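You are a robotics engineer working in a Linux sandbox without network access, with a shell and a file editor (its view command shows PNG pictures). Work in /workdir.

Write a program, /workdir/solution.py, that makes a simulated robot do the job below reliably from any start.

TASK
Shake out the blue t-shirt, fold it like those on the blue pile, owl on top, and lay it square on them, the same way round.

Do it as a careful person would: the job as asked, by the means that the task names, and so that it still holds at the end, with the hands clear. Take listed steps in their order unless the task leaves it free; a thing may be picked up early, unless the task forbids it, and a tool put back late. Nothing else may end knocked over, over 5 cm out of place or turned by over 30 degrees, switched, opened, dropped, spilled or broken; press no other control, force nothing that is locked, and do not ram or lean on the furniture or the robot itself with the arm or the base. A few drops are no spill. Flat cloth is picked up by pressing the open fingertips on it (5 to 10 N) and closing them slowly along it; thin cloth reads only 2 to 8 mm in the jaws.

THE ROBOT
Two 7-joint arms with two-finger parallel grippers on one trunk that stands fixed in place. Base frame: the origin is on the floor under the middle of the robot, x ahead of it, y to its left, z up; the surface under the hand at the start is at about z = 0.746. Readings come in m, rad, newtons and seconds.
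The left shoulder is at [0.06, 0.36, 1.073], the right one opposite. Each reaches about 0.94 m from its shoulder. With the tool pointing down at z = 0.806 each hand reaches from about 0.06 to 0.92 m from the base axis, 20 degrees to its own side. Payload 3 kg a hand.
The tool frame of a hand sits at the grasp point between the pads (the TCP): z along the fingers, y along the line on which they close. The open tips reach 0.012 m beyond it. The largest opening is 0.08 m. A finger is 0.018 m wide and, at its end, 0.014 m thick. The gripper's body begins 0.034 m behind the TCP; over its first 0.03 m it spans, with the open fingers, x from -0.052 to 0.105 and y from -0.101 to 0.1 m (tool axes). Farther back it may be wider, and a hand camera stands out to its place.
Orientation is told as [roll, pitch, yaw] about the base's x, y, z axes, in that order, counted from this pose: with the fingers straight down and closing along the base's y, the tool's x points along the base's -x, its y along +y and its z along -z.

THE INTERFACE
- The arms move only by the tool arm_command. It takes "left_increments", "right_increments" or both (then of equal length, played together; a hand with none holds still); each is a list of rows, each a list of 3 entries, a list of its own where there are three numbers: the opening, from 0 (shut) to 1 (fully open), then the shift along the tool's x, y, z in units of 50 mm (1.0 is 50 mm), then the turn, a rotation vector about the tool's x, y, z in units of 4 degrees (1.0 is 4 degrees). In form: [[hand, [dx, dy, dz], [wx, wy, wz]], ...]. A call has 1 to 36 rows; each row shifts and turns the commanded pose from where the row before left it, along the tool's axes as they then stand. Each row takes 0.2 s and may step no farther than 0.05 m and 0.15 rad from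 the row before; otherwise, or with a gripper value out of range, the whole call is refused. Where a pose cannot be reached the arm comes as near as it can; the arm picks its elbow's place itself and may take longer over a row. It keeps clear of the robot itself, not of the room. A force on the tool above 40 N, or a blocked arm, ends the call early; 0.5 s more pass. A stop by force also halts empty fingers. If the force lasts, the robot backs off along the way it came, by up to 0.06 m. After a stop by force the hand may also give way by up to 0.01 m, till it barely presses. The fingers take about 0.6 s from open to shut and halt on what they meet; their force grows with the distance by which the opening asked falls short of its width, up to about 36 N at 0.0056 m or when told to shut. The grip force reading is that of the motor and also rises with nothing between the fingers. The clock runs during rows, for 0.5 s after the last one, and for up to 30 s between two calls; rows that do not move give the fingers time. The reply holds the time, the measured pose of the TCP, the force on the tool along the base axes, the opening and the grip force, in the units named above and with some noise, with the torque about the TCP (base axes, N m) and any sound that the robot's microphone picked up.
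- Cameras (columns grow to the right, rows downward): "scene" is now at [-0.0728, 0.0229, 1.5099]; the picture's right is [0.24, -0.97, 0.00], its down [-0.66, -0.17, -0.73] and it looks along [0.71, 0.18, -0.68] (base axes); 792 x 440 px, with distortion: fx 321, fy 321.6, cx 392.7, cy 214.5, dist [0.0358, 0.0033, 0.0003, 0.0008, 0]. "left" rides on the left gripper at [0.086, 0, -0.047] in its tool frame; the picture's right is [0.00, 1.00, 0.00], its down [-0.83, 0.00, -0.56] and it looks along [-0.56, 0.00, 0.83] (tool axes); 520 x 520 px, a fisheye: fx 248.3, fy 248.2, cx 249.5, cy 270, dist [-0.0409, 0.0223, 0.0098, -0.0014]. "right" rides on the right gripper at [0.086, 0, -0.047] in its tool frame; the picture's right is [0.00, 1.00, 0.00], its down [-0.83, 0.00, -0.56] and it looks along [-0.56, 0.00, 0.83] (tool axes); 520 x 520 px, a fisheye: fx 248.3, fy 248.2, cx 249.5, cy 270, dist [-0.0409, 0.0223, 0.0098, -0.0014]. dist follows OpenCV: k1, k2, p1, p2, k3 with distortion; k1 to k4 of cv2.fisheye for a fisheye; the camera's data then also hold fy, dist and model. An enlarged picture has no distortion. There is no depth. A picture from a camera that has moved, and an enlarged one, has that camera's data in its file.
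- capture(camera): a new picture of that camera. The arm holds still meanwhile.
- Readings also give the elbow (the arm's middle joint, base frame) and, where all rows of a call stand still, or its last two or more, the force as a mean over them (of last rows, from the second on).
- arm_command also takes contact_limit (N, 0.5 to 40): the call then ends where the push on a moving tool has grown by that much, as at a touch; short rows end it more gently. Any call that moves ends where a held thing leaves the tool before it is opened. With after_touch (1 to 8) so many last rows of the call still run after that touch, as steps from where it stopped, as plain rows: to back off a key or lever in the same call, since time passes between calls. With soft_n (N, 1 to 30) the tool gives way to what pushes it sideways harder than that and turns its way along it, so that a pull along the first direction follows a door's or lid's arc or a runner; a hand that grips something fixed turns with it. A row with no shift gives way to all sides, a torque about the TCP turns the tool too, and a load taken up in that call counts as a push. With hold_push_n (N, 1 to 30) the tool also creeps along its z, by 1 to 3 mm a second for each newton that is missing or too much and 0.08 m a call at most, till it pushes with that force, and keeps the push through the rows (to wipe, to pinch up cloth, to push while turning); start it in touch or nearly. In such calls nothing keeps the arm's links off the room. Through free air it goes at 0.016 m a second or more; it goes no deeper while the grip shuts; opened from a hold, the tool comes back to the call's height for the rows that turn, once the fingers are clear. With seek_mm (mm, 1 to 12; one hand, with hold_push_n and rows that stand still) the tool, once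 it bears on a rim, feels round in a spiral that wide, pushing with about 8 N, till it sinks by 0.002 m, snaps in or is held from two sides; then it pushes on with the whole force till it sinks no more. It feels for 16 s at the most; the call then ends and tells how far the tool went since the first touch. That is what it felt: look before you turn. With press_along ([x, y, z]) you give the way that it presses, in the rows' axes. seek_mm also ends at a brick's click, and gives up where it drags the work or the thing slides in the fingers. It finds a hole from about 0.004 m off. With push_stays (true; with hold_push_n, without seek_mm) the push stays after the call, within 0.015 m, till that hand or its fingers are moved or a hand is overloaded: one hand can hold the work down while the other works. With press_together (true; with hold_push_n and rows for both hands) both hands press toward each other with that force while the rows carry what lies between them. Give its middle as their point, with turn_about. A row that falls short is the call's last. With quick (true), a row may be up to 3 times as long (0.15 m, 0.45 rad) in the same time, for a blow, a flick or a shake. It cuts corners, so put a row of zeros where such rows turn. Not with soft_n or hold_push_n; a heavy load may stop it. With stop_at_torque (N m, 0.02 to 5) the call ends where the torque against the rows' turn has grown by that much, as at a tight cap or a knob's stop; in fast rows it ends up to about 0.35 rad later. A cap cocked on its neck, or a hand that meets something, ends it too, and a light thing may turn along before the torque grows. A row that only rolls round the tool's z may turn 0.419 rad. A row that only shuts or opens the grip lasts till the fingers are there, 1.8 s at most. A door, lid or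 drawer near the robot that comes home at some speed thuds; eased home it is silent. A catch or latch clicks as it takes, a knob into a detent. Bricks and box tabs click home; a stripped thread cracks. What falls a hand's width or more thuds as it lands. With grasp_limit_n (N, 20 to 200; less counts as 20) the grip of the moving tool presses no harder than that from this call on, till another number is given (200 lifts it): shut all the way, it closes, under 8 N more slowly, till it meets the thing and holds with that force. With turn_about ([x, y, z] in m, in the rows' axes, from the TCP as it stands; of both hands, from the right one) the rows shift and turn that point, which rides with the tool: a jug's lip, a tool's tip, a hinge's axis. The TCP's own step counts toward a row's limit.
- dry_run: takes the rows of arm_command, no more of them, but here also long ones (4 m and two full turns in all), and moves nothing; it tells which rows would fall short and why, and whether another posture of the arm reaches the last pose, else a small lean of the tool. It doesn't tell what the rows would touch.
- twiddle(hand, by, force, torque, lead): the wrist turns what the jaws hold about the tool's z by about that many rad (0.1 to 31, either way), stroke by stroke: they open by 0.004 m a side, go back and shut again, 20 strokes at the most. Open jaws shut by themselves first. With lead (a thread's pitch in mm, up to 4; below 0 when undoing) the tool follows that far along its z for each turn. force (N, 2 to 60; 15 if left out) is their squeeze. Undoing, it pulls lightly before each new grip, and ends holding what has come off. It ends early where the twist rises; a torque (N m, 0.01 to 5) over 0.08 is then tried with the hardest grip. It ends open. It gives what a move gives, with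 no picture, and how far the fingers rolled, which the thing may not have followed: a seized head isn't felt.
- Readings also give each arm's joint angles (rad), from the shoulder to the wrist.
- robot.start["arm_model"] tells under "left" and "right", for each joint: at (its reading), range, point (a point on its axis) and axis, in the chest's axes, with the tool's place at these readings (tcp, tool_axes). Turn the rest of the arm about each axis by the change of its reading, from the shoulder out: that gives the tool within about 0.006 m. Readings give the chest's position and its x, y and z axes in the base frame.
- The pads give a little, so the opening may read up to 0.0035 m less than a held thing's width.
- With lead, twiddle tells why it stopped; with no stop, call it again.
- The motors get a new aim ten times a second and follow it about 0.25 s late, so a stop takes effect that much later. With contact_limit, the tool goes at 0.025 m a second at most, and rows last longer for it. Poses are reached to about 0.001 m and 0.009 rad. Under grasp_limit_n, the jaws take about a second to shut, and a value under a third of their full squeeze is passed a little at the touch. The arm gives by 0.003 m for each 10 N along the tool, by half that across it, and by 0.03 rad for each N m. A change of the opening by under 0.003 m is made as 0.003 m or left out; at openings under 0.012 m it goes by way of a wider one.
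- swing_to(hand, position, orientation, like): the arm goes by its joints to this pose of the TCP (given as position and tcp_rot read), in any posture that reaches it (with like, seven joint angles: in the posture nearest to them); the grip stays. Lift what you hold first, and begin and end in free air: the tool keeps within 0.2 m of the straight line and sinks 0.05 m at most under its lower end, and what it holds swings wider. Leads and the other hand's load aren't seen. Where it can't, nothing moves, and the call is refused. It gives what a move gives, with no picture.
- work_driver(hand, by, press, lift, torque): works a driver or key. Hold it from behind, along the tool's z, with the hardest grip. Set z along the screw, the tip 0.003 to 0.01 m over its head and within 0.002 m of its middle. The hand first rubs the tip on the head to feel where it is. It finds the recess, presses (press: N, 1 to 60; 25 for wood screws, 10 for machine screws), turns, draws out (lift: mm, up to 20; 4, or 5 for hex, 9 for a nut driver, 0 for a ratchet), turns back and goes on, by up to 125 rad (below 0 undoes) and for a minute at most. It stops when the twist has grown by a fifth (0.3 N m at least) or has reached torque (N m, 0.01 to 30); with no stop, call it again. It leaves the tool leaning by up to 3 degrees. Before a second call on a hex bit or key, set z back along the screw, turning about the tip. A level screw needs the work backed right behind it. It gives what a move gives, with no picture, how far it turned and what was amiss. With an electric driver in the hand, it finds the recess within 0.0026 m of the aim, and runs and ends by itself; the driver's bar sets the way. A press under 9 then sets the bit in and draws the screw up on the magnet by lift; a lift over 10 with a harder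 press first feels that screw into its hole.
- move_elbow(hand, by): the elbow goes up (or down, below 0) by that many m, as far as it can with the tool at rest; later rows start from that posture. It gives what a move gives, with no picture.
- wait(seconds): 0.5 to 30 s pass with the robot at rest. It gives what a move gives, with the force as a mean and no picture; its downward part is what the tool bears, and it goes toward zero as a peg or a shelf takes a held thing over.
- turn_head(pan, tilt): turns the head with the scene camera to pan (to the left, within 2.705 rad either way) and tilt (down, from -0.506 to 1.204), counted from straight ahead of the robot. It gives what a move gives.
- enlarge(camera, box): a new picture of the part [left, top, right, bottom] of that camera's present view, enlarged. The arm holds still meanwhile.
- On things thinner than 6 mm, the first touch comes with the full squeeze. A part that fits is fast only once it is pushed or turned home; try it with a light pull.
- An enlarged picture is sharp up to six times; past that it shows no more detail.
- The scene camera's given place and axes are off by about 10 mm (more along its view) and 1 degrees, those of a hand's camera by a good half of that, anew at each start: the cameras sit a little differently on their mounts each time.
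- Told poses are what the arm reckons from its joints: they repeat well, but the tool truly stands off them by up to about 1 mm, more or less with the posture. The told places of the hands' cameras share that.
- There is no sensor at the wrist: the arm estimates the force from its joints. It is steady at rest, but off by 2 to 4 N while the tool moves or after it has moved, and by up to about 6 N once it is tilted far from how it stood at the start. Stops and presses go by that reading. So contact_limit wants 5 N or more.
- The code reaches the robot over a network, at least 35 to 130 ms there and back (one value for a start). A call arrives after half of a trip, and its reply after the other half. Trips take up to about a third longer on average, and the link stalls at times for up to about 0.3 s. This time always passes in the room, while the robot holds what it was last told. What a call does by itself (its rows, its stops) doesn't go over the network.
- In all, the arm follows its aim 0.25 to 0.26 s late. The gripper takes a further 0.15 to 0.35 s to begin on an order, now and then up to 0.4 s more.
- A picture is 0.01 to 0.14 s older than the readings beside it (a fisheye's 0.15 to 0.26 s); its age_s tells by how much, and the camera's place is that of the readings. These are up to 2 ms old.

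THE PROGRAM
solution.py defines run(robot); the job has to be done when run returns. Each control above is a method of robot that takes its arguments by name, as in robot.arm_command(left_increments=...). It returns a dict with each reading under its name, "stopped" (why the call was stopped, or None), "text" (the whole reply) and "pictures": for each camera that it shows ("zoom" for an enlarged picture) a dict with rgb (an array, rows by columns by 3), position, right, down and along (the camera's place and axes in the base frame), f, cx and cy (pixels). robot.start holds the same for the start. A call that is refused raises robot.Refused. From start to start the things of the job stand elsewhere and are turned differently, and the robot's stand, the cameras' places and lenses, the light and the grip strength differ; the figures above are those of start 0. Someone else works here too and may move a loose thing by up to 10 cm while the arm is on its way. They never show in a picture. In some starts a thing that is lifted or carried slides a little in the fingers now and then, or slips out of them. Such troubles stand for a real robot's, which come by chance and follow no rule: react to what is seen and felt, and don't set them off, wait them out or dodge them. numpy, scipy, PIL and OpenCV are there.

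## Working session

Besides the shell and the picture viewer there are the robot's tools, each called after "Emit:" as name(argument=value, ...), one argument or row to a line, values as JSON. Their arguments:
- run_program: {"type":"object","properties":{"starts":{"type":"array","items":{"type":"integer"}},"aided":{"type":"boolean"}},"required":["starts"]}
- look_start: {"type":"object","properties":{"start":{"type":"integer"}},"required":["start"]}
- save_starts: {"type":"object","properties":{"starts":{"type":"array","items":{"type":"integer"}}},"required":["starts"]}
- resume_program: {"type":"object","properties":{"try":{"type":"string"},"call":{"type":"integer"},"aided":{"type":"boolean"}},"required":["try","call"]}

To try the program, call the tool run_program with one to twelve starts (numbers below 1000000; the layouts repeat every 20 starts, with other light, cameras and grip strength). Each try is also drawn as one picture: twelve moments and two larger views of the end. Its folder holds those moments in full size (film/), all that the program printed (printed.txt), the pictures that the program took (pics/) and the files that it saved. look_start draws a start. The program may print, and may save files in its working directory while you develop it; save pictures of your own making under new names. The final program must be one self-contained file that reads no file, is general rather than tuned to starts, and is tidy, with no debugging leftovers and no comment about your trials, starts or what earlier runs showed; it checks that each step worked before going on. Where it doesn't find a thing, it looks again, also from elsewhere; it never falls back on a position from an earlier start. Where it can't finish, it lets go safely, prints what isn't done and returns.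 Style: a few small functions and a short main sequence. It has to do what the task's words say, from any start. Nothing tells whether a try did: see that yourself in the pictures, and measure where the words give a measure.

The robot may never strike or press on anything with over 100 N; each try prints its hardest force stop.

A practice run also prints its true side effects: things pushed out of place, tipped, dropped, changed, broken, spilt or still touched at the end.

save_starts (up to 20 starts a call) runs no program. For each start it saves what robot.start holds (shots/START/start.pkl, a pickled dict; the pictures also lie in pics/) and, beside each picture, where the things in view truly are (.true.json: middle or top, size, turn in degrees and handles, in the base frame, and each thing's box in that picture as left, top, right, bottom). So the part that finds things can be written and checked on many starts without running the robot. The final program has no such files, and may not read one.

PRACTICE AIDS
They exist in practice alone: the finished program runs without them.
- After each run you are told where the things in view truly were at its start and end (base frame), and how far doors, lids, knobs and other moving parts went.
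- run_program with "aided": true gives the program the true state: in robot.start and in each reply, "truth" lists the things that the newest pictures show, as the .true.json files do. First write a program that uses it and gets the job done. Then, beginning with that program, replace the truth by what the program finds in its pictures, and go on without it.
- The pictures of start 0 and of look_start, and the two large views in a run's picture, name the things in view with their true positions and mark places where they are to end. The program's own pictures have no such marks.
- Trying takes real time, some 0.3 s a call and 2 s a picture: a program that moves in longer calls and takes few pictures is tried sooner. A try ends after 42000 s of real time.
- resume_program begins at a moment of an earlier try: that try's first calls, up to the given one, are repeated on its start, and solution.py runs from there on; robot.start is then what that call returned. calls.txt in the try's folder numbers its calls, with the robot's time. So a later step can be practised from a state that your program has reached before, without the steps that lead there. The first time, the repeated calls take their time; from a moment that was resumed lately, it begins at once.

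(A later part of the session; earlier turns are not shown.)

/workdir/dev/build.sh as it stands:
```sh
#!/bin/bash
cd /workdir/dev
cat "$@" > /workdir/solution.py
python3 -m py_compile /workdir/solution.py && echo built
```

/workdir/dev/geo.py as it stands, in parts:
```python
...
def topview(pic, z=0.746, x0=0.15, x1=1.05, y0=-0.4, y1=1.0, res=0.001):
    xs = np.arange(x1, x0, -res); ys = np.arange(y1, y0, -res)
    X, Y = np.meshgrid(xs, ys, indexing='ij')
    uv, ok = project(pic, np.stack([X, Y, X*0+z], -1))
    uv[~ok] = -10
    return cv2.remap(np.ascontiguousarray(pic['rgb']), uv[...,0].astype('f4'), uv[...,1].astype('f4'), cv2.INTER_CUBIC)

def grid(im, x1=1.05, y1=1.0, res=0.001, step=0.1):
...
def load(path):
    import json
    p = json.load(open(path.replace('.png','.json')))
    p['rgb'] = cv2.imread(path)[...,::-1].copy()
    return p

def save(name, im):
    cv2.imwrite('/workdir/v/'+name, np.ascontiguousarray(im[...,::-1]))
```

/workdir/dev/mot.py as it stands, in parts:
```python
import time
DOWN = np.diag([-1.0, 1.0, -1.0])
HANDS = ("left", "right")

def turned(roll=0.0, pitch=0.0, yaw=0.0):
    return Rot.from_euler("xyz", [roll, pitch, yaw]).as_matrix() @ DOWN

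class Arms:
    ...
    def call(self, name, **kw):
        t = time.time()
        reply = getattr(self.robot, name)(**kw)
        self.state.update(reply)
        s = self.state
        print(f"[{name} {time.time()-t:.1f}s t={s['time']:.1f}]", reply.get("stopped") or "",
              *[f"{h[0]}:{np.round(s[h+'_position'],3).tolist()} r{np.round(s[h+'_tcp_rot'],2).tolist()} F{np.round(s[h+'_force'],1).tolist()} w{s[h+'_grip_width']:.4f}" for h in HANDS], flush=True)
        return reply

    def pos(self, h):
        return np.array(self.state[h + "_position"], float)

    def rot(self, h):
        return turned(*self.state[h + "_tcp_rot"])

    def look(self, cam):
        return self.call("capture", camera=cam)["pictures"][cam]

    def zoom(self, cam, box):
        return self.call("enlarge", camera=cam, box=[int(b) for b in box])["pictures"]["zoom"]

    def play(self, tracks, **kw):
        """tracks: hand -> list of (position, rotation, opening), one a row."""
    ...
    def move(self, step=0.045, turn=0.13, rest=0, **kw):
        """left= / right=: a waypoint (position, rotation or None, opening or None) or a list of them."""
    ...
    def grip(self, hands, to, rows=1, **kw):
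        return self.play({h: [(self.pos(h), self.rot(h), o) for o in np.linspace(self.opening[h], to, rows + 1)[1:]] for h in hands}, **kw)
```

Emit:
run_program(
  starts=[12,14],
  aided=true,
)

```text
start 12: the program ran to its end; ended at 28 s after 12 calls; force stops 0; side effects: party tee is still touched; picture: runs/004_start12/film.png
truly, at the start (base frame, m): blue t-shirt middle [0.713, -0.16, 0.774], its own corners (two of the hem, then the upper outer ends) [[0.643, -0.196, 0.743], [0.705, -0.159, 0.743], [0.798, -0.23, 0.743], [0.632, -0.112, 0.743]], the middle of its top edge [0.799, -0.147, 0.747], 20% lying open; blue album page middle [0.612, -0.455, 0.756], turned -90.0 degrees; purple album page middle [0.524, -0.455, 0.756], turned -90.0 degrees; yellow album page middle [0.7, -0.455, 0.756], turned -90.0 degrees; spacer strip middle [0.662, -0.55, 0.755], turned -90.0 degrees; spacer strip middle [0.662, -0.6, 0.755], turned -90.0 degrees; yellow napkin middle [0.662, 0.434, 0.766], its own corners [[0.687, 0.53, 0.768], [0.654, 0.429, 0.742], [0.716, 0.334, 0.742], [0.728, 0.5, 0.742]], 29% lying open
truly, at the end (base frame, m): blue t-shirt middle [0.562, -0.031, 1.102], its own corners (two of the hem, then the upper outer ends) [[0.619, -0.089, 0.89], [0.522, 0.049, 1.049], [0.578, -0.032, 1.35], [0.517, -0.028, 0.901]], the middle of its top edge [0.579, -0.109, 1.132], 9% lying open; folded blue t-shirt middle [0.419, 0.47, 0.773], turned -89.0 degrees; folded blue t-shirt middle [0.429, 0.475, 0.752], turned -91.0 degrees; yellow napkin middle [0.662, 0.434, 0.766], its own corners [[0.687, 0.53, 0.768], [0.654, 0.429, 0.742], [0.716, 0.334, 0.742], [0.728, 0.5, 0.742]], 29% lying open
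159, 0.743], [0.798, -0.23, 0.743], [0.632, -0.112, 0.743]] neck [0.799, -0.147, 0.747] open 0.2 top 0.853
[arm_command 1.9s t=3.1]  l:[0.42, 0.251, 0.775] r[0.0, 0.0, 0.0] F[-0.8, -1.4, -0.1] w0.0481 r:[0.4, -0.12, 0.775] r[0.0, 0.0, 0.0] F[-0.8, -0.7, 0.9] w0.0481
[arm_command 1.5s t=5.6] stopped in row 9 (left hand): the force on the tool changed by as much as was asked; the commanded pose now lies on the row's line, as far along as the tool got l:[0.42, 0.25, 0.754] r[0.0, 0.0, 0.0] F[-4.3, 0.6, 10.8] w0.0481 r:[0.4, -0.12, 0.775] r[0.0, 0.0, 0.0] F[-0.7, -0.4, 0.6] w0.0481
[arm_command 1.9s t=8.0] stopped in row 9 (right hand): the force on the tool changed by as much as was asked; the commanded pose now lies on the row's line, as far along as the tool got l:[0.42, 0.25, 0.754] r[0.0, 0.0, 0.0] F[0.2, -0.4, 0.1] w0.0481 r:[0.4, -0.12, 0.754] r[0.0, 0.0, 0.0] F[-1.0, -0.5, 0.9] w0.0481
[wait 0.7s t=9.1]  l:[0.42, 0.25, 0.754] r[0.0, 0.0, 0.0] F[0.3, -0.2, 0.0] w0.0481 r:[0.4, -0.12, 0.754] r[0.0, 0.0, 0.0] F[-1.3, -0.7, 0.6] w0.0481
[arm_command 1.0s t=10.7]  l:[0.42, 0.3, 0.95] r[-0.0, -0.0, 0.0] F[0.1, -0.5, -0.4] w0.0481 r:[0.4, -0.2, 0.949] r[0.0, 0.0, 0.0] F[-0.1, -0.6, -0.4] w0.0481
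[arm_command 1.8s t=13.2]  l:[0.42, 0.3, 0.95] r[0.0, 0.0, 0.0] F[-0.6, -0.6, 0.4] w0.0481 r:[0.803, -0.223, 0.922] r[-0.0, -0.0, -0.35] F[-1.1, -1.1, 1.0] w0.0481
[arm_command 4.9s t=14.9]  l:[0.42, 0.3, 0.95] r[0.0, 0.0, 0.0] F[-0.8, -0.9, 0.6] w0.0481 r:[0.805, -0.221, 0.761] r[0.0, 0.0, -0.35] F[-0.9, -0.4, -0.3] w0.0481
[arm_command 63.9s t=22.3]  l:[0.42, 0.3, 0.95] r[0.0, 0.0, 0.0] F[-0.8, -0.7, 0.4] w0.0481 r:[0.806, -0.22, 0.757] r[0.0, 0.0, -0.35] F[-1.8, -0.4, 7.9] w0.0067
[arm_command 40.1s t=27.9]  l:[0.5, 0.42, 1.0] r[-1.2, 0.0, -1.2] F[0.8, -0.1, -0.9] w0.0481 r:[0.58, -0.03, 1.355] r[0.0, 0.0, 0.21] F[-0.8, -1.1, -0.4] w0.0067
[capture 1.4s t=27.9]  l:[0.5, 0.42, 1.0] r[-1.2, 0.0, -1.2] F[0.8, -0.1, -0.9] w0.0481 r:[0.58, -0.03, 1.355] r[0.0, 0.0, 0.21] F[-0.8, -1.1, -0.4] w0.0067
    [[0.61, -0.078, 0.888], [0.511, 0.05, 1.053], [0.577, -0.032, 1.35], [0.509, -0.007, 0.902]] neck [0.565, -0.106, 1.13] open 0.1 top 1.362
[enlarge 1.0s t=27.9]  l:[0.5, 0.42, 1.0] r[-1.2, 0.0, -1.2] F[0.8, -0.1, -0.9] w0.0481 r:[0.58, -0.03, 1.355] r[0.0, 0.0, 0.21] F[-0.8, -1.1, -0.4] w0.0067
[capture 1.8s t=27.9]  l:[0.5, 0.42, 1.0] r[-1.2, 0.0, -1.2] F[0.8, -0.1, -0.9] w0.0481 r:[0.58, -0.03, 1.355] r[0.0, 0.0, 0.21] F[-0.8, -1.1, -0.4] w0.0067
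wall 1798842117.056941

start 14: the program ran to its end; ended at 35 s after 15 calls; force stops 1, the hardest at 40 N; side effects: party tee is still touched; picture: runs/004_start14/film.png
truly, at the start (base frame, m): blue t-shirt middle [0.669, 0.001, 0.774], its own corners (two of the hem, then the upper outer ends) [[0.592, 0.022, 0.743], [0.664, 0.007, 0.743], [0.684, -0.108, 0.743], [0.642, 0.092, 0.743]], the middle of its top edge [0.741, -0.047, 0.747], 21% lying open; purple album page middle [0.524, -0.305, 0.756], turned -90.0 degrees; blue album page middle [0.612, -0.305, 0.756], turned -90.0 degrees; spacer strip middle [0.662, -0.4, 0.755], turned -90.0 degrees; yellow album page middle [0.7, -0.305, 0.756], turned -90.0 degrees; spacer strip middle [0.662, -0.45, 0.755], turned -90.0 degrees; album back cover middle [0.552, -0.5, 0.767], turned -90.0 degrees; spacer strip middle [0.662, -0.5, 0.755], turned -90.0 degrees
truly, at the end (base frame, m): blue t-shirt middle [0.536, -0.252, 1.079], its own corners (two of the hem, then the upper outer ends) [[0.507, -0.412, 0.929], [0.462, -0.309, 1.055], [0.549, -0.123, 1.296], [0.568, -0.352, 0.909]], the middle of its top edge [0.505, -0.299, 1.135], 17% lying open
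he tool got l:[0.42, 0.25, 0.754] r[0.0, 0.0, 0.0] F[0.4, 0.2, -0.8] w0.0479 r:[0.4, -0.12, 0.754] r[0.0, 0.0, 0.0] F[-3.0, 0.1, 2.2] w0.0479
[wait 1.0s t=8.2]  l:[0.42, 0.25, 0.754] r[0.0, 0.0, 0.0] F[0.2, 0.3, -0.1] w0.0479 r:[0.4, -0.12, 0.754] r[0.0, 0.0, 0.0] F[-1.9, 0.6, -0.1] w0.0479
[arm_command 1.0s t=9.8]  l:[0.42, 0.301, 0.95] r[-0.0, -0.0, 0.0] F[0.7, 0.3, -1.0] w0.0479 r:[0.4, -0.2, 0.95] r[0.0, 0.0, 0.0] F[-2.5, -0.3, -0.5] w0.0479
[arm_command 1.4s t=12.1]  l:[0.42, 0.3, 0.95] r[0.0, -0.0, 0.0] F[0.7, 0.6, 0.1] w0.0479 r:[0.694, -0.106, 0.921] r[-0.0, -0.0, -1.1] F[-4.5, -1.4, -0.7] w0.0479
[arm_command 4.1s t=13.7]  l:[0.42, 0.3, 0.95] r[0.0, 0.0, 0.0] F[0.8, 0.7, -0.1] w0.0479 r:[0.694, -0.106, 0.763] r[0.0, 0.0, -1.09] F[-2.5, 0.7, 1.4] w0.0479
[arm_command 31.3s t=17.6]  l:[0.42, 0.3, 0.95] r[-0.0, 0.0, 0.0] F[1.1, 0.8, -0.1] w0.0479 r:[0.695, -0.106, 0.756] r[0.01, 0.0, -1.09] F[-2.0, 0.0, 7.1] w0.0050
[arm_command 22.3s t=20.2]  l:[0.63, 0.197, 0.949] r[0.0, 0.0, -0.75] F[0.7, 0.9, -0.1] w0.0479 r:[0.663, -0.186, 0.837] r[0.49, 0.0, -1.1] F[-2.5, 1.9, -0.1] w0.0050
[capture 1.4s t=20.2]  l:[0.63, 0.197, 0.949] r[0.0, 0.0, -0.75] F[0.7, 0.9, -0.1] w0.0479 r:[0.663, -0.186, 0.837] r[0.49, 0.0, -1.1] F[-2.5, 1.9, -0.1] w0.0050
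    [[0.592, 0.02, 0.743], [0.658, -0.037, 0.743], [0.663, -0.183, 0.833], [0.642, 0.092, 0.743]] neck [0.744, -0.06, 0.744] open 0.27 top 0.844
[arm_command 15.9s t=22.0]  l:[0.63, 0.097, 0.764] r[-0.0, 0.0, -0.74] F[-0.7, -0.2, 0.8] w0.0479 r:[0.663, -0.186, 0.837] r[0.49, 0.0, -1.1] F[-2.2, 0.8, 0.4] w0.0050
[arm_command 85.4s t=29.7]  l:[0.632, 0.096, 0.759] r[-0.01, -0.0, -0.75] F[0.3, -0.2, 7.8] w0.0076 r:[0.663, -0.186, 0.837] r[0.49, 0.0, -1.1] F[-2.1, 0.6, 0.5] w0.0050
[arm_command 54.2s t=35.3] stopped in row 26 (left hand): the held thing left the tool; the commanded pose is now the measured one l:[0.548, 0.297, 1.298] r[0.0, 0.0, -1.2] F[0.4, 0.1, 0.3] w0.0000 r:[0.549, -0.12, 1.3] r[0.0, -0.01, 1.2] F[-1.2, 0.1, -1.3] w0.0047
[capture 1.3s t=35.3]  l:[0.548, 0.297, 1.298] r[0.0, 0.0, -1.2] F[0.4, 0.1, 0.3] w0.0000 r:[0.549, -0.12, 1.3] r[0.0, -0.01, 1.2] F[-1.2, 0.1, -1.3] w0.0047
    [[0.533, -0.394, 0.912], [0.497, -0.323, 1.06], [0.549, -0.123, 1.296], [0.553, -0.333, 0.9]] neck [0.526, -0.301, 1.135] open 0.15 top 1.308
[enlarge 1.0s t=35.3]  l:[0.548, 0.297, 1.298] r[0.0, 0.0, -1.2] F[0.4, 0.1, 0.3] w0.0000 r:[0.549, -0.12, 1.3] r[0.0, -0.01, 1.2] F[-1.2, 0.1, -1.3] w0.0047
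wall 1798842219.8929336
```

```bash
cd /workdir; grep wall runs/004_*/printed.txt; grep -i stopped runs/004_start14/printed.txt | cut -c1-250; cd dev; cat > mont.py <<'EOF'
import sys,glob,cv2,numpy as np
def mont(paths,out,h=440,W=1600):
    ims=[]
    for p in paths:
        im=cv2.imread(p) if isinstance(p,str) else p
        im=cv2.resize(im,(int(im.shape[1]*h/im.shape[0]),h),interpolation=cv2.INTER_AREA)
        if isinstance(p,str): cv2.putText(im,'/'.join(p.split('/')[-3::2]),(4,14),0,0.45,(0,255,255),1)
        ims.append(im)
    rows=[];row=[]
    for im in ims:
        if row and sum(i.shape[1] for i in row)+im.shape[1]>W: rows.append(row);row=[]
        row.append(im)
    rows.append(row)
    rows=[np.hstack(r) for r in rows]; w=max(r.shape[1] for r in rows)
    cv2.imwrite(out,np.vstack([np.pad(r,((0,0),(0,w-r.shape[1]),(0,0))) for r in rows]))
if __name__=='__main__':
    mont(sys.argv[2:],'/workdir/v/t.png',int(sys.argv[1]))
EOF
ls ../runs/004_*/pics; python3 mont.py 440 ../runs/004_start12/pics/0{1,2}*[mt].png ../runs/004_start14/pics/0{1,2}*[mt].png 2>&1 | tail -1;  python3 mont.py 440 $(ls ../runs/004_*/pics/*.png | grep -v 000_ | grep -v scene)
```

```text
runs/004_start12/printed.txt:wall 1798841995.1160743
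runs/004_start12/printed.txt:wall 1798842117.056941
runs/004_start14/printed.txt:wall 1798841995.114033
runs/004_start14/printed.txt:wall 1798842219.8929336
[arm_command 1.3s t=4.8] stopped in row 9 (left hand): the force on the tool passed its limit at 40 N (the readings are from after the stop); the commanded pose is now the measured one l:[0.42, 0.25, 0.754] r[0.0, 0.0, 0.0] F[0.5, 0.4, -1.0] w0.0479 
[arm_command 1.7s t=7.2] stopped in row 9 (right hand): the force on the tool changed by as much as was asked; the commanded pose now lies on the row's line, as far along as the tool got l:[0.42, 0.25, 0.754] r[0.0, 0.0, 0.0] F[0.4, 0.2, -0.8] w0.047
[arm_command 54.2s t=35.3] stopped in row 26 (left hand): the held thing left the tool; the commanded pose is now the measured one l:[0.548, 0.297, 1.298] r[0.0, 0.0, -1.2] F[0.4, 0.1, 0.3] w0.0000 r:[0.549, -0.12, 1.3] r[0.0, -0.01, 1.2] F[-1.2, 0.1
../runs/004_start12/pics:
000_left.json
000_left.png
000_right.json
000_right.png
000_scene.json
000_scene.png
014_scene.json
014_scene.png
015_zoom.json
015_zoom.png
016_left.json
016_left.png

../runs/004_start14/pics:
000_left.json
000_left.png
000_right.json
000_right.png
000_scene.json
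000_scene.png
013_left.json
013_left.png
019_scene.json
019_scene.png
020_zoom.json
020_zoom.png
AttributeError: 'NoneType' object has no attribute 'shape'
```

View /workdir/v/t.png

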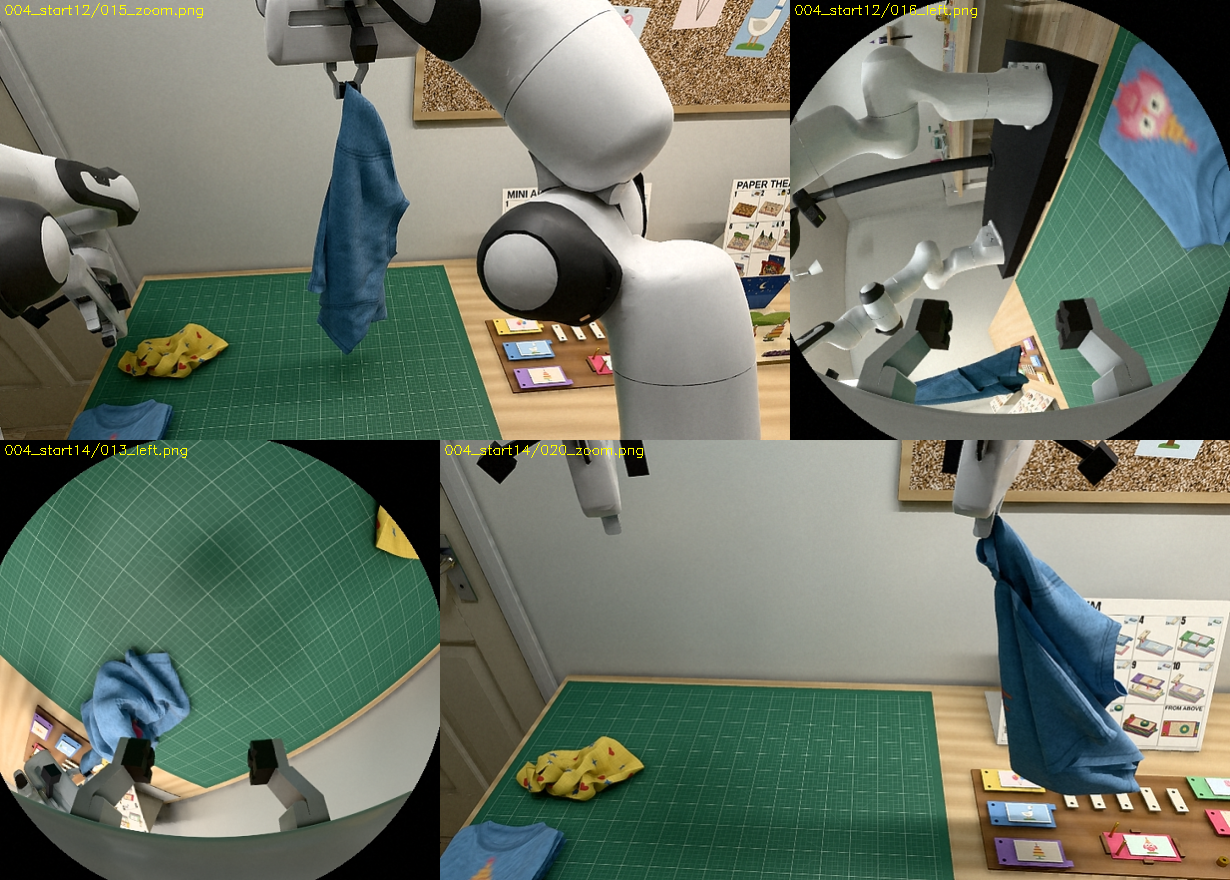

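```bash
cd /workdir/dev && python3 - <<'EOF'
s=open('mot.py').read()
s=s.replace('import time\n','''import time
LOG = open("log.txt", "w")
def log(*a):
    print(*a, file=LOG, flush=True)
''')
s=s.replace('''print(f"[{name} {time.time()-t:.1f}s t={s['time']:.1f}]", reply.get("stopped") or "",''','''self.n = getattr(self, "n", 0) + 1
        log(f"[{self.n} {name[:7]} {time.time()-t:.0f}s t={s['time']:.1f}]", (reply.get("stopped") or "")[:90],''')
s=s.replace(''' for h in HANDS], flush=True)''',''' for h in HANDS if h + "_increments" in kw])''')
open('mot.py','w').write(s)
EOF
cat > e3.py <<'EOF'
def shirt(a):
    for t in a.state.get('truth', []):
        if t['name'] == 'blue t-shirt':
            log('   ', t['own_corners'], 'neck', t['neck'], 'open', t['lies_open'], 'top', t['top_z'])
            return t
ZT = 0.754
def pinch(a, spots, mode, opening=0.6):
    a.move(**{h: [([*xy, ZT + 0.07], turned(0, 0, yaw), opening), ([*xy, ZT + 0.02],), ([*xy, ZT + 0.009],)] for h, (xy, yaw) in spots.items()})
    for h in spots:
        p, R = a.pos(h), a.rot(h)
        if mode == 0:
            a.play({h: [(p, R, opening)] * 4 + [(p, R, 0.0)]}, hold_push_n=7)
        elif mode == 1:
            a.play({h: [(p, R, opening)] * 4}, hold_push_n=7)
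            a.grip([h], 0.0)
        else:
            a.play({h: [(p, R, opening)] * 4 + [(p + [0.0002 * (i % 2), 0, 0], R, o) for i, o in enumerate(np.linspace(opening, 0, 6))] + [(p, R, 0)] * 2}, hold_push_n=7)
def run(robot):
    w0 = time.time()
    a = Arms(robot)
    t = shirt(a)
    C = np.array(t['own_corners'])
    c = np.array(t['centre'])
    k = [-0.16, 0.001, -0.021, 0.016, 0.019, -0.018].index(t['centre'][1])
    ang = np.arctan2(*(C[2] - C[3])[1::-1]) - np.arctan2(-0.118, 0.166)
    Q = np.array([[np.cos(ang), -np.sin(ang)], [np.sin(ang), np.cos(ang)]])
    A = C[2, :2] + Q @ [0.006, 0.008]
    a.move(right=([A[0] - 0.03, A[1], 0.93], turned(0, 0.3, 0)), left=([0.45, 0.35, 1.0],))
    a.look('right'); a.zoom('right', [130, 130, 390, 390])
    a.move(right=([*A, 0.92], turned(0, 0, ang - 0.35)))
    pinch(a, {'right': (A, ang - 0.35)}, k % 3)
    B = C[3, :2] + Q @ [-0.012, -0.004]
    a.move(right=[([A[0], A[1], 0.80],), ([A[0] - 0.03, A[1] - 0.08, 0.84], turned(0.5, 0, ang - 0.35))], left=([B[0], B[1] + 0.1, 0.95], turned(0, 0, ang)))
    pinch(a, {'left': (B, ang)}, k % 3)
    yc = c[1] + 0.1
    x0, x1 = (0.78, 0.34) if k % 2 == 0 else (0.29, 0.72)
    RL, RR = turned(0, 0, -1.5), turned(0, 0, -1.5)
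    a.move(left=[([B[0], B[1] + 0.03, 1.0],), ([0.55, yc + 0.165, 1.2], RL)], right=[([0.7, a.pos('right')[1], 1.0],), ([0.55, yc - 0.165, 1.2], RR)])
    a.move(left=([0.55, yc + 0.22, 1.2],), right=([0.55, yc - 0.22, 1.2],), contact_limit=5, step=0.005)
    a.look('scene'); shirt(a)
    a.zoom('scene', [150, 0, 650, 280])
    d = (a.pos('left')[1] - a.pos('right')[1]) / 2 - 0.008
    def both(way, **kw):
        a.move(left=[([x, yc + d, z],) for x, z in way], right=[([x, yc - d, z],) for x, z in way], **kw)
    if k >= 2:
        both([(0.55, 1.2), (0.62, 1.28), (0.62, 1.28), (0.52, 1.18), (0.52, 1.18), (0.62, 1.28), (0.62, 1.28), (0.55, 1.2)], quick=True, step=0.149)
    both([(x0, 1.12), (x1, 0.775)])
    a.grip(HANDS, 0.8)
    a.move(left=[([x1, yc + d + 0.01, 0.85],), ([0.45, yc + 0.1, 1.1], turned(0, 0.3, 0))], right=[([x1, yc - d - 0.01, 0.85],), ([0.45, -0.45, 1.1], turned())])
    a.look('left'); shirt(a)
    a.zoom('left', [60, 40, 460, 440])
    a.call('wait', seconds=2)
    a.call('wait', seconds=2)
    print('wall', time.time() - w0)
EOF
./build.sh geo.py mot.py e3.py
```

```text
built
```

Emit:
run_program(
  starts=[12,14,3,7,10,15],
  aided=true,
)

```text
start 12: the program ran to its end; ended at 48 s after 20 calls; force stops 0; side effects: none; picture: runs/005_start12/film.png
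truly, at the start (base frame, m): blue t-shirt middle [0.713, -0.16, 0.774], its own corners (two of the hem, then the upper outer ends) [[0.643, -0.196, 0.743], [0.705, -0.159, 0.743], [0.798, -0.23, 0.743], [0.632, -0.112, 0.743]], the middle of its top edge [0.799, -0.147, 0.747], 20% lying open; blue album page middle [0.612, -0.455, 0.756], turned -90.0 degrees; purple album page middle [0.524, -0.455, 0.756], turned -90.0 degrees; yellow album page middle [0.7, -0.455, 0.756], turned -90.0 degrees; spacer strip middle [0.662, -0.55, 0.755], turned -90.0 degrees; spacer strip middle [0.662, -0.6, 0.755], turned -90.0 degrees; yellow napkin middle [0.662, 0.434, 0.766], its own corners [[0.687, 0.53, 0.768], [0.654, 0.429, 0.742], [0.716, 0.334, 0.742], [0.728, 0.5, 0.742]], 29% lying open
truly, at the end (base frame, m): blue t-shirt middle [0.401, -0.024, 0.75], its own corners (two of the hem, then the upper outer ends) [[0.573, 0.11, 0.744], [0.559, -0.191, 0.744], [0.326, -0.237, 0.748], [0.347, 0.149, 0.767]], the middle of its top edge [0.437, -0.043, 0.748], 58% lying open; purple album page middle [0.524, -0.455, 0.756], turned -90.0 degrees; blue album page middle [0.612, -0.455, 0.756], turned -90.0 degrees; spacer strip middle [0.662, -0.55, 0.755], turned -90.0 degrees; album back cover middle [0.552, -0.65, 0.767], turned -90.0 degrees; yellow album page middle [0.7, -0.455, 0.756], turned -90.0 degrees; spacer strip middle [0.662, -0.6, 0.755], turned -90.0 degrees
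wall 469.24536776542664

start 14: the program ran to its end; ended at 40 s after 22 calls; force stops 0; side effects: none; picture: runs/005_start14/film.png
truly, at the start (base frame, m): blue t-shirt middle [0.669, 0.001, 0.774], its own corners (two of the hem, then the upper outer ends) [[0.592, 0.022, 0.743], [0.664, 0.007, 0.743], [0.684, -0.108, 0.743], [0.642, 0.092, 0.743]], the middle of its top edge [0.741, -0.047, 0.747], 21% lying open; purple album page middle [0.524, -0.305, 0.756], turned -90.0 degrees; blue album page middle [0.612, -0.305, 0.756], turned -90.0 degrees; spacer strip middle [0.662, -0.4, 0.755], turned -90.0 degrees; yellow album page middle [0.7, -0.305, 0.756], turned -90.0 degrees; spacer strip middle [0.662, -0.45, 0.755], turned -90.0 degrees; album back cover middle [0.552, -0.5, 0.767], turned -90.0 degrees; spacer strip middle [0.662, -0.5, 0.755], turned -90.0 degrees
truly, at the end (base frame, m): blue t-shirt middle [0.641, 0.118, 0.75], its own corners (two of the hem, then the upper outer ends) [[0.456, 0.265, 0.744], [0.466, -0.04, 0.747], [0.725, -0.102, 0.753], [0.727, 0.302, 0.753]], the middle of its top edge [0.614, 0.106, 0.746], 64% lying open; album back cover middle [0.552, -0.5, 0.767], turned -90.0 degrees; purple album page middle [0.524, -0.305, 0.756], turned -90.0 degrees; spacer strip middle [0.662, -0.45, 0.755], turned -90.0 degrees; blue album page middle [0.612, -0.305, 0.756], turned -90.0 degrees; spacer strip middle [0.662, -0.4, 0.755], turned -90.0 degrees; spacer strip middle [0.662, -0.5, 0.755], turned -90.0 degrees; yellow album page middle [0.7, -0.305, 0.756], turned -90.0 degrees
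wall 342.0301947593689

start 3: the program ran to its end; ended at 56 s after 21 calls; force stops 0; side effects: none; picture: runs/005_start3/film.png
truly, at the start (base frame, m): blue t-shirt middle [0.691, -0.021, 0.774], its own corners (two of the hem, then the upper outer ends) [[0.613, -0.038, 0.743], [0.683, -0.019, 0.743], [0.754, -0.112, 0.743], [0.625, 0.047, 0.743]], the middle of its top edge [0.777, -0.031, 0.747], 20% lying open; purple album page middle [0.574, -0.305, 0.756], turned -90.0 degrees; blue album page middle [0.662, -0.305, 0.756], turned -90.0 degrees; yellow album page middle [0.75, -0.305, 0.756], turned -90.0 degrees; spacer strip middle [0.712, -0.4, 0.755], turned -90.0 degrees
truly, at the end (base frame, m): blue t-shirt middle [0.401, 0.096, 0.75], its own corners (two of the hem, then the upper outer ends) [[0.576, 0.25, 0.744], [0.561, -0.063, 0.744], [0.32, -0.126, 0.758], [0.336, 0.272, 0.762]], the middle of its top edge [0.444, 0.082, 0.748], 59% lying open; album back cover middle [0.602, -0.5, 0.767], turned -90.0 degrees; purple album page middle [0.574, -0.305, 0.756], turned -90.0 degrees; blue album page middle [0.662, -0.305, 0.756], turned -90.0 degrees; spacer strip middle [0.712, -0.45, 0.755], turned -90.0 degrees; spacer strip middle [0.712, -0.5, 0.755], turned -90.0 degrees; spacer strip middle [0.712, -0.4, 0.755], turned -90.0 degrees
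wall 512.3561508655548

start 7: the program ran to its end; ended at 49 s after 21 calls; force stops 0; side effects: none; picture: runs/005_start7/film.png
truly, at the start (base frame, m): blue t-shirt middle [0.676, 0.016, 0.774], its own corners (two of the hem, then the upper outer ends) [[0.597, 0.012, 0.743], [0.669, 0.019, 0.743], [0.724, -0.084, 0.743], [0.622, 0.093, 0.743]], the middle of its top edge [0.76, -0.008, 0.747], 20% lying open; blue album page middle [0.612, -0.305, 0.756], turned -90.0 degrees; purple album page middle [0.524, -0.305, 0.756], turned -90.0 degrees; yellow album page middle [0.7, -0.305, 0.756], turned -90.0 degrees; spacer strip middle [0.662, -0.4, 0.755], turned -90.0 degrees; spacer strip middle [0.662, -0.45, 0.755], turned -90.0 degrees; album back cover middle [0.552, -0.5, 0.767], turned -90.0 degrees; spacer strip middle [0.662, -0.5, 0.755], turned -90.0 degrees
truly, at the end (base frame, m): blue t-shirt middle [0.649, 0.123, 0.75], its own corners (two of the hem, then the upper outer ends) [[0.471, 0.28, 0.744], [0.476, -0.028, 0.753], [0.707, -0.1, 0.749], [0.749, 0.295, 0.76]], the middle of its top edge [0.612, 0.12, 0.744], 63% lying open; album back cover middle [0.552, -0.5, 0.767], turned -90.0 degrees; purple album page middle [0.524, -0.305, 0.756], turned -90.0 degrees; spacer strip middle [0.662, -0.45, 0.755], turned -90.0 degrees; blue album page middle [0.612, -0.305, 0.756], turned -90.0 degrees; spacer strip middle [0.662, -0.4, 0.755], turned -90.0 degrees; spacer strip middle [0.662, -0.5, 0.755], turned -90.0 degrees; yellow album page middle [0.7, -0.305, 0.756], turned -90.0 degrees
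wall 487.966162443161

start 10: the program ran to its end; ended at 51 s after 23 calls; force stops 0; side effects: none; picture: runs/005_start10/film.png
truly, at the start (base frame, m): blue t-shirt middle [0.679, 0.019, 0.774], its own corners (two of the hem, then the upper outer ends) [[0.6, 0.013, 0.743], [0.672, 0.022, 0.743], [0.73, -0.079, 0.743], [0.623, 0.095, 0.743]], the middle of its top edge [0.763, -0.003, 0.747], 21% lying open; blue album page middle [0.612, -0.305, 0.756], turned -90.0 degrees; purple album page middle [0.524, -0.305, 0.756], turned -90.0 degrees; yellow album page middle [0.7, -0.305, 0.756], turned -90.0 degrees; spacer strip middle [0.662, -0.4, 0.755], turned -90.0 degrees; spacer strip middle [0.662, -0.45, 0.755], turned -90.0 degrees; album back cover middle [0.552, -0.5, 0.767], turned -90.0 degrees; spacer strip middle [0.662, -0.5, 0.755], turned -90.0 degrees
truly, at the end (base frame, m): blue t-shirt middle [0.774, 0.23, 0.762], its own corners (two of the hem, then the upper outer ends) [[0.793, 0.412, 0.744], [0.768, 0.137, 0.743], [0.789, 0.021, 0.747], [0.799, 0.361, 0.775]], the middle of its top edge [0.832, 0.254, 0.744], 28% lying open; album back cover middle [0.552, -0.5, 0.767], turned -90.0 degrees; purple album page middle [0.524, -0.305, 0.756], turned -90.0 degrees; spacer strip middle [0.662, -0.45, 0.755], turned -90.0 degrees; spacer strip middle [0.662, -0.5, 0.755], turned -90.0 degrees; blue album page middle [0.612, -0.305, 0.756], turned -90.0 degrees; spacer strip middle [0.662, -0.4, 0.755], turned -90.0 degrees; yellow album page middle [0.7, -0.305, 0.756], turned -90.0 degrees
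wall 434.8220100402832

start 15: the program ran to its end; ended at 48 s after 21 calls; force stops 0; side effects: none; picture: runs/005_start15/film.png
truly, at the start (base frame, m): blue t-shirt middle [0.706, -0.018, 0.774], its own corners (two of the hem, then the upper outer ends) [[0.627, -0.007, 0.743], [0.7, -0.013, 0.743], [0.735, -0.125, 0.743], [0.667, 0.068, 0.743]], the middle of its top edge [0.784, -0.057, 0.747], 21% lying open; purple album page middle [0.574, -0.305, 0.756], turned -90.0 degrees; blue album page middle [0.662, -0.305, 0.756], turned -90.0 degrees; spacer strip middle [0.712, -0.4, 0.755], turned -90.0 degrees; yellow album page middle [0.75, -0.305, 0.756], turned -90.0 degrees; album back cover middle [0.602, -0.5, 0.767], turned -90.0 degrees; spacer strip middle [0.712, -0.45, 0.755], turned -90.0 degrees; spacer strip middle [0.712, -0.5, 0.755], turned -90.0 degrees
truly, at the end (base frame, m): blue t-shirt middle [0.644, 0.087, 0.75], its own corners (two of the hem, then the upper outer ends) [[0.47, 0.251, 0.744], [0.463, -0.06, 0.751], [0.717, -0.132, 0.762], [0.734, 0.266, 0.75]], the middle of its top edge [0.609, 0.077, 0.743], 64% lying open; album back cover middle [0.602, -0.5, 0.767], turned -90.0 degrees; purple album page middle [0.574, -0.305, 0.756], turned -90.0 degrees; blue album page middle [0.662, -0.305, 0.756], turned -90.0 degrees; spacer strip middle [0.712, -0.45, 0.755], turned -90.0 degrees; spacer strip middle [0.712, -0.4, 0.755], turned -90.0 degrees; spacer strip middle [0.712, -0.5, 0.755], turned -90.0 degrees
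wall 452.5838129520416
```

```bash
cd /workdir; ls runs/005_start12 runs/005_start12/pics | tr '\n' ' '; for s in 12 14 3 10; do echo == $s; cat runs/005_start$s/log.txt | grep -v -e capture -e enlarge| sed 's/ r\[[^]]*\]//g; s/, /,/g'| cut -c1-220 | tail -n +4; done; cd dev; python3 mont.py 400 $(for s in 12 14 10; do ls ../runs/005_start$s/pics/*zoom.png; done)
```

```text
runs/005_start12: calls.txt film film.png log.txt pics printed.txt solution.py  runs/005_start12/pics: 000_left.json 000_left.png 000_right.json 000_right.png 000_scene.json 000_scene.png 002_right.json 002_right.png 003_zoom.json 003_zoom.png 016_scene.json 016_scene.png 017_zoom.json 017_zoom.png 023_left.json 023_left.png 024_zoom.json 024_zoom.png == 12
[5 arm_com 7s t=6.9]  r:[0.804,-0.223,0.763] F[-0.9,0.3,0.8] w0.0481
[6 arm_com 51s t=11.1]  r:[0.806,-0.222,0.757] F[-1.0,0.5,6.9] w0.0052
[7 arm_com 52s t=15.2]  l:[0.62,-0.015,0.95] F[-1.3,-0.7,0.3] w0.0800 r:[0.772,-0.302,0.836] F[-1.0,0.1,-0.3] w0.0052
[8 arm_com 25s t=17.2]  l:[0.62,-0.116,0.763] F[0.1,-0.3,0.8] w0.0481
[9 arm_com 60s t=21.0]  l:[0.621,-0.118,0.759] F[-0.2,-3.3,7.1] w0.0070
[10 arm_com 81s t=25.9]  l:[0.549,0.104,1.196] F[0.2,-0.2,-0.7] w0.0061 r:[0.55,-0.227,1.2] F[-0.7,-0.5,0.1] w0.0052
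[11 arm_com 48s t=28.9]  l:[0.55,0.159,1.201] F[-0.5,-5.0,-0.3] w0.0061 r:[0.549,-0.278,1.201] F[-0.7,3.5,0.5] w0.0052
    [[0.536,0.105,0.94],[0.538,-0.176,0.942],[0.548,-0.276,1.193],[0.552,0.144,1.197]] neck [0.552,-0.049,1.089] open 0.15 top 1.213
[14 arm_com 80s t=33.8]  l:[0.34,0.154,0.775] F[0.2,-2.9,-0.1] w0.0061 r:[0.34,-0.273,0.774] F[-1.1,1.2,0.9] w0.0052
[15 arm_com 25s t=36.1]  l:[0.34,0.154,0.775] F[-1.1,-0.2,-1.4] w0.0644 r:[0.34,-0.273,0.774] F[-0.6,-1.1,0.8] w0.0635
[16 arm_com 28s t=43.1]  l:[0.45,0.039,1.1] F[-0.7,0.1,-1.7] w0.0644 r:[0.45,-0.452,1.099] F[-0.8,0.4,0.4] w0.0635
    [[0.573,0.11,0.744],[0.559,-0.191,0.744],[0.326,-0.237,0.748],[0.347,0.149,0.767]] neck [0.437,-0.043,0.748] open 0.58 top 0.781
[19 wait 1s t=45.8] 
[20 wait 1s t=48.4] 
== 14
[5 arm_com 6s t=6.4]  r:[0.693,-0.106,0.763] F[-2.2,-0.4,0.4] w0.0479
[6 arm_com 14s t=7.8]  r:[0.693,-0.106,0.757] F[-1.7,-0.1,4.4] w0.0479
[7 arm_com 22s t=9.5]  r:[0.694,-0.106,0.757] F[-2.4,0.7,3.7] w0.0050
[8 arm_com 30s t=12.2]  l:[0.631,0.197,0.95] F[-0.2,0.6,0.0] w0.0799 r:[0.664,-0.187,0.838] F[-4.0,0.5,0.6] w0.0050
[9 arm_com 23s t=14.1]  l:[0.631,0.098,0.763] F[0.1,0.9,0.9] w0.0479
[10 arm_com 17s t=15.4]  l:[0.632,0.098,0.759] F[0.0,1.7,5.6] w0.0479
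[11 arm_com 25s t=17.4]  l:[0.632,0.098,0.76] F[1.0,0.9,5.6] w0.0050
[12 arm_com 56s t=21.4]  l:[0.548,0.264,1.198] F[0.2,-0.5,0.3] w0.0043 r:[0.549,-0.064,1.198] F[-2.6,0.7,-2.4] w0.0050
[13 arm_com 40s t=24.3]  l:[0.551,0.321,1.2] F[0.9,-2.1,0.0] w0.0043 r:[0.551,-0.119,1.2] F[-2.3,2.3,-1.2] w0.0050
    [[0.545,0.254,0.93],[0.542,-0.03,0.937],[0.55,-0.117,1.197],[0.553,0.307,1.186]] neck [0.568,0.101,1.079] open 0.15 top 1.208
[16 arm_com 67s t=29.1]  l:[0.718,0.313,0.776] F[0.1,-0.3,2.0] w0.0043 r:[0.719,-0.112,0.776] F[-4.9,-1.6,0.8] w0.0050
[17 arm_com 22s t=31.4]  l:[0.719,0.313,0.775] F[0.2,-0.6,0.4] w0.0637 r:[0.72,-0.113,0.775] F[-3.1,-0.5,-0.8] w0.0641
[18 arm_com 8s t=34.8]  l:[0.45,0.201,1.1] F[0.8,0.2,0.4] w0.0637 r:[0.45,-0.449,1.1] F[-1.2,0.1,1.6] w0.0641
    [[0.456,0.265,0.744],[0.466,-0.04,0.747],[0.725,-0.102,0.753],[0.727,0.302,0.753]] neck [0.614,0.106,0.746] open 0.64 top 0.773
[21 wait 1s t=37.5] 
[22 wait 2s t=40.0] 
== 3
[5 arm_com 6s t=5.9]  r:[0.763,-0.105,0.763] F[0.0,0.6,0.3] w0.0479
[6 arm_com 105s t=14.6]  r:[0.764,-0.104,0.757] F[-0.2,2.7,7.3] w0.0060
[7 arm_com 39s t=17.9]  l:[0.613,0.147,0.95] F[0.1,1.5,-0.1] w0.0801 r:[0.731,-0.187,0.835] F[-0.6,-0.3,-3.1] w0.0053
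[8 arm_com 36s t=20.7]  l:[0.612,0.045,0.763] F[0.1,0.6,0.7] w0.0479
[9 arm_com 73s t=24.8]  l:[0.613,0.045,0.759] F[1.6,-0.7,6.8] w0.0061
[10 arm_com 59s t=28.6]  l:[0.551,0.243,1.197] F[1.4,-0.4,0.0] w0.0049 r:[0.549,-0.087,1.2] F[-0.1,1.9,-2.8] w0.0053
[11 arm_com 41s t=31.6]  l:[0.549,0.298,1.2] F[0.0,-3.6,1.7] w0.0049 r:[0.551,-0.141,1.2] F[-1.2,5.6,-2.7] w0.0053
    [[0.533,0.233,0.94],[0.539,-0.054,0.964],[0.549,-0.138,1.196],[0.551,0.282,1.192]] neck [0.554,0.085,1.086] open 0.16 top 1.207
[14 arm_com 52s t=35.0]  l:[0.55,0.292,1.2] F[0.4,0.3,-0.3] w0.0049 r:[0.55,-0.133,1.2] F[-0.6,2.8,-2.4] w0.0053
[15 arm_com 57s t=39.8]  l:[0.34,0.29,0.776] F[1.8,-1.2,0.4] w0.0049 r:[0.34,-0.131,0.774] F[1.7,2.1,-1.4] w0.0053
[16 arm_com 12s t=41.4]  l:[0.34,0.291,0.776] F[1.7,0.1,0.4] w0.0643 r:[0.34,-0.131,0.774] F[1.8,1.0,-1.4] w0.0643
[17 arm_com 20s t=50.7]  l:[0.45,0.179,1.1] F[1.1,0.5,1.3] w0.0643 r:[0.45,-0.45,1.099] F[0.1,0.2,-3.3] w0.0643
    [[0.576,0.25,0.744],[0.561,-0.063,0.744],[0.32,-0.126,0.758],[0.336,0.272,0.762]] neck [0.444,0.082,0.748] open 0.59 top 0.78
[20 wait 1s t=53.4] 
[21 wait 1s t=56.0] 
== 10
[5 arm_com 7s t=7.5]  r:[0.739,-0.074,0.763] F[1.1,-2.0,4.2] w0.0481
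[6 arm_com 17s t=8.9]  r:[0.739,-0.074,0.76] F[1.9,-1.4,4.3] w0.0481
[7 arm_com 27s t=11.3]  r:[0.739,-0.074,0.76] F[1.9,-1.4,4.6] w0.0046
[8 arm_com 41s t=14.7]  l:[0.61,0.197,0.95] F[-1.2,-0.2,-0.7] w0.0800 r:[0.708,-0.152,0.84] F[0.1,-0.9,0.5] w0.0046
[9 arm_com 26s t=16.7]  l:[0.61,0.097,0.762] F[-0.9,0.5,0.5] w0.0481
[10 arm_com 19s t=18.1]  l:[0.611,0.097,0.759] F[-1.0,1.3,6.1] w0.0478
[11 arm_com 37s t=20.7]  l:[0.611,0.096,0.759] F[0.2,-1.1,6.5] w0.0043
[12 arm_com 78s t=25.3]  l:[0.552,0.281,1.199] F[-1.4,-0.7,-0.5] w0.0041 r:[0.551,-0.049,1.2] F[1.0,1.7,1.4] w0.0046
[13 arm_com 42s t=28.3]  l:[0.55,0.339,1.2] F[0.1,-4.3,-2.0] w0.0041 r:[0.55,-0.099,1.201] F[0.8,4.8,1.4] w0.0046
    [[0.541,0.276,0.931],[0.54,-0.007,0.937],[0.549,-0.095,1.19],[0.553,0.325,1.191]] neck [0.554,0.13,1.084] open 0.14 top 1.208
[16 arm_com 56s t=32.1]  l:[0.55,0.331,1.2] F[0.6,-1.6,0.0] w0.0041 r:[0.55,-0.093,1.2] F[-0.1,1.0,0.0] w0.0046
[17 arm_com 34s t=34.3]  l:[0.78,0.33,1.12] F[0.3,-0.3,0.2] w0.0041 r:[0.772,-0.092,1.123] F[0.1,1.5,2.4] w0.0046
[18 arm_com 28s t=36.3]  l:[0.78,0.33,1.12] F[0.1,0.5,0.9] w0.0644 r:[0.77,-0.092,1.123] F[0.0,0.2,4.0] w0.0635
[19 arm_com 7s t=45.9]  l:[0.452,0.218,1.1] F[-1.4,3.3,0.2] w0.0644 r:[0.451,-0.452,1.1] F[0.6,-0.8,1.0] w0.0635
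    [[0.793,0.412,0.744],[0.768,0.137,0.743],[0.789,0.021,0.747],[0.799,0.361,0.775]] neck [0.832,0.254,0.744] open 0.28 top 0.798
[22 wait 2s t=48.7] 
[23 wait 2s t=51.4] 
```

View /workdir/v/t.png

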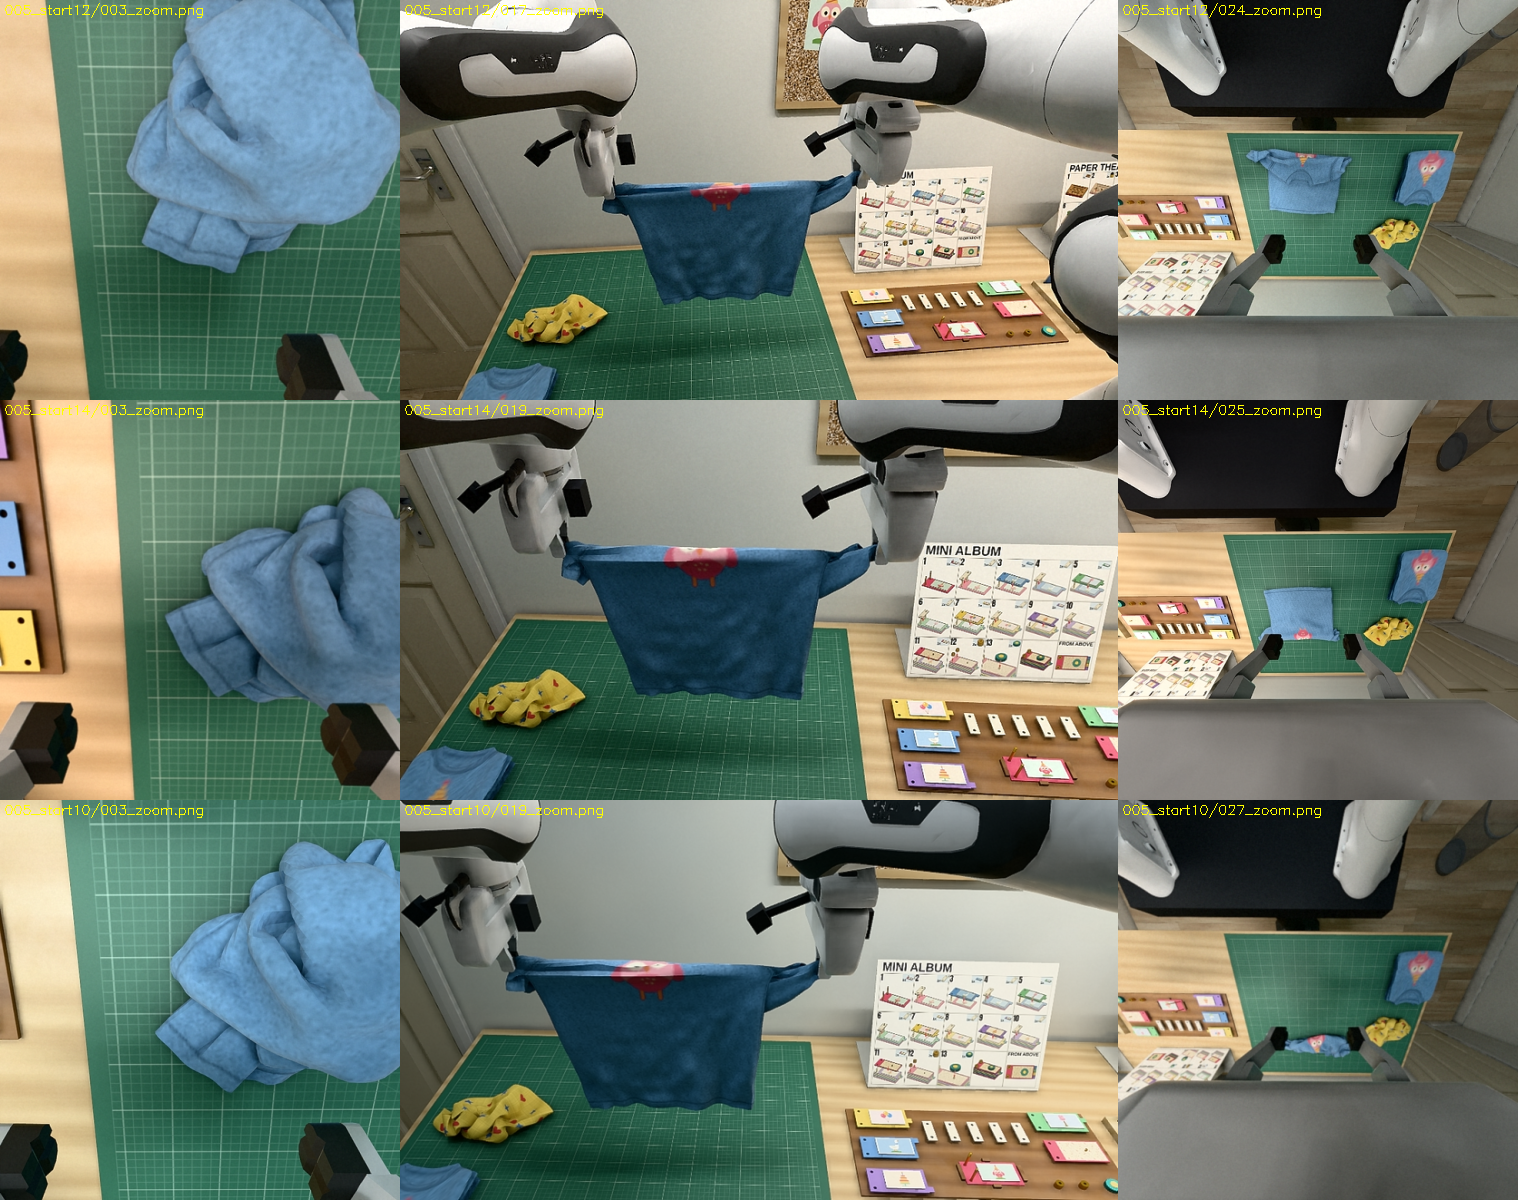

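```bash
cd /workdir/dev; grep "^\[17" ../runs/005_start10/log.txt; sed -n 17p ../runs/005_start10/calls.txt; python3 -c "
from geo import *
import glob,json
ims=[]
for s,yc in ((12,-0.05),(14,0.1),(3,0.08),(15,0.08)):
    p=load(sorted(glob.glob(f'../runs/005_start{s}/pics/*left.png'))[-1])
    ims.append(grid(topview(p,0.746,0.25,0.8,yc-0.3,yc+0.3,0.0015),0.8,yc+0.3,0.0015)[:366,:400])
save('t.png',np.hstack(ims))
"
```

```text
[17 arm_com 34s t=34.3]  l:[0.78, 0.33, 1.12] r[-0.0, 0.01, -1.5] F[0.3, -0.3, 0.2] w0.0041 r:[0.772, -0.092, 1.123] r[-0.0, 0.0, -1.51] F[0.1, 1.5, 2.4] w0.0046
17 34.3 s arm_command
```

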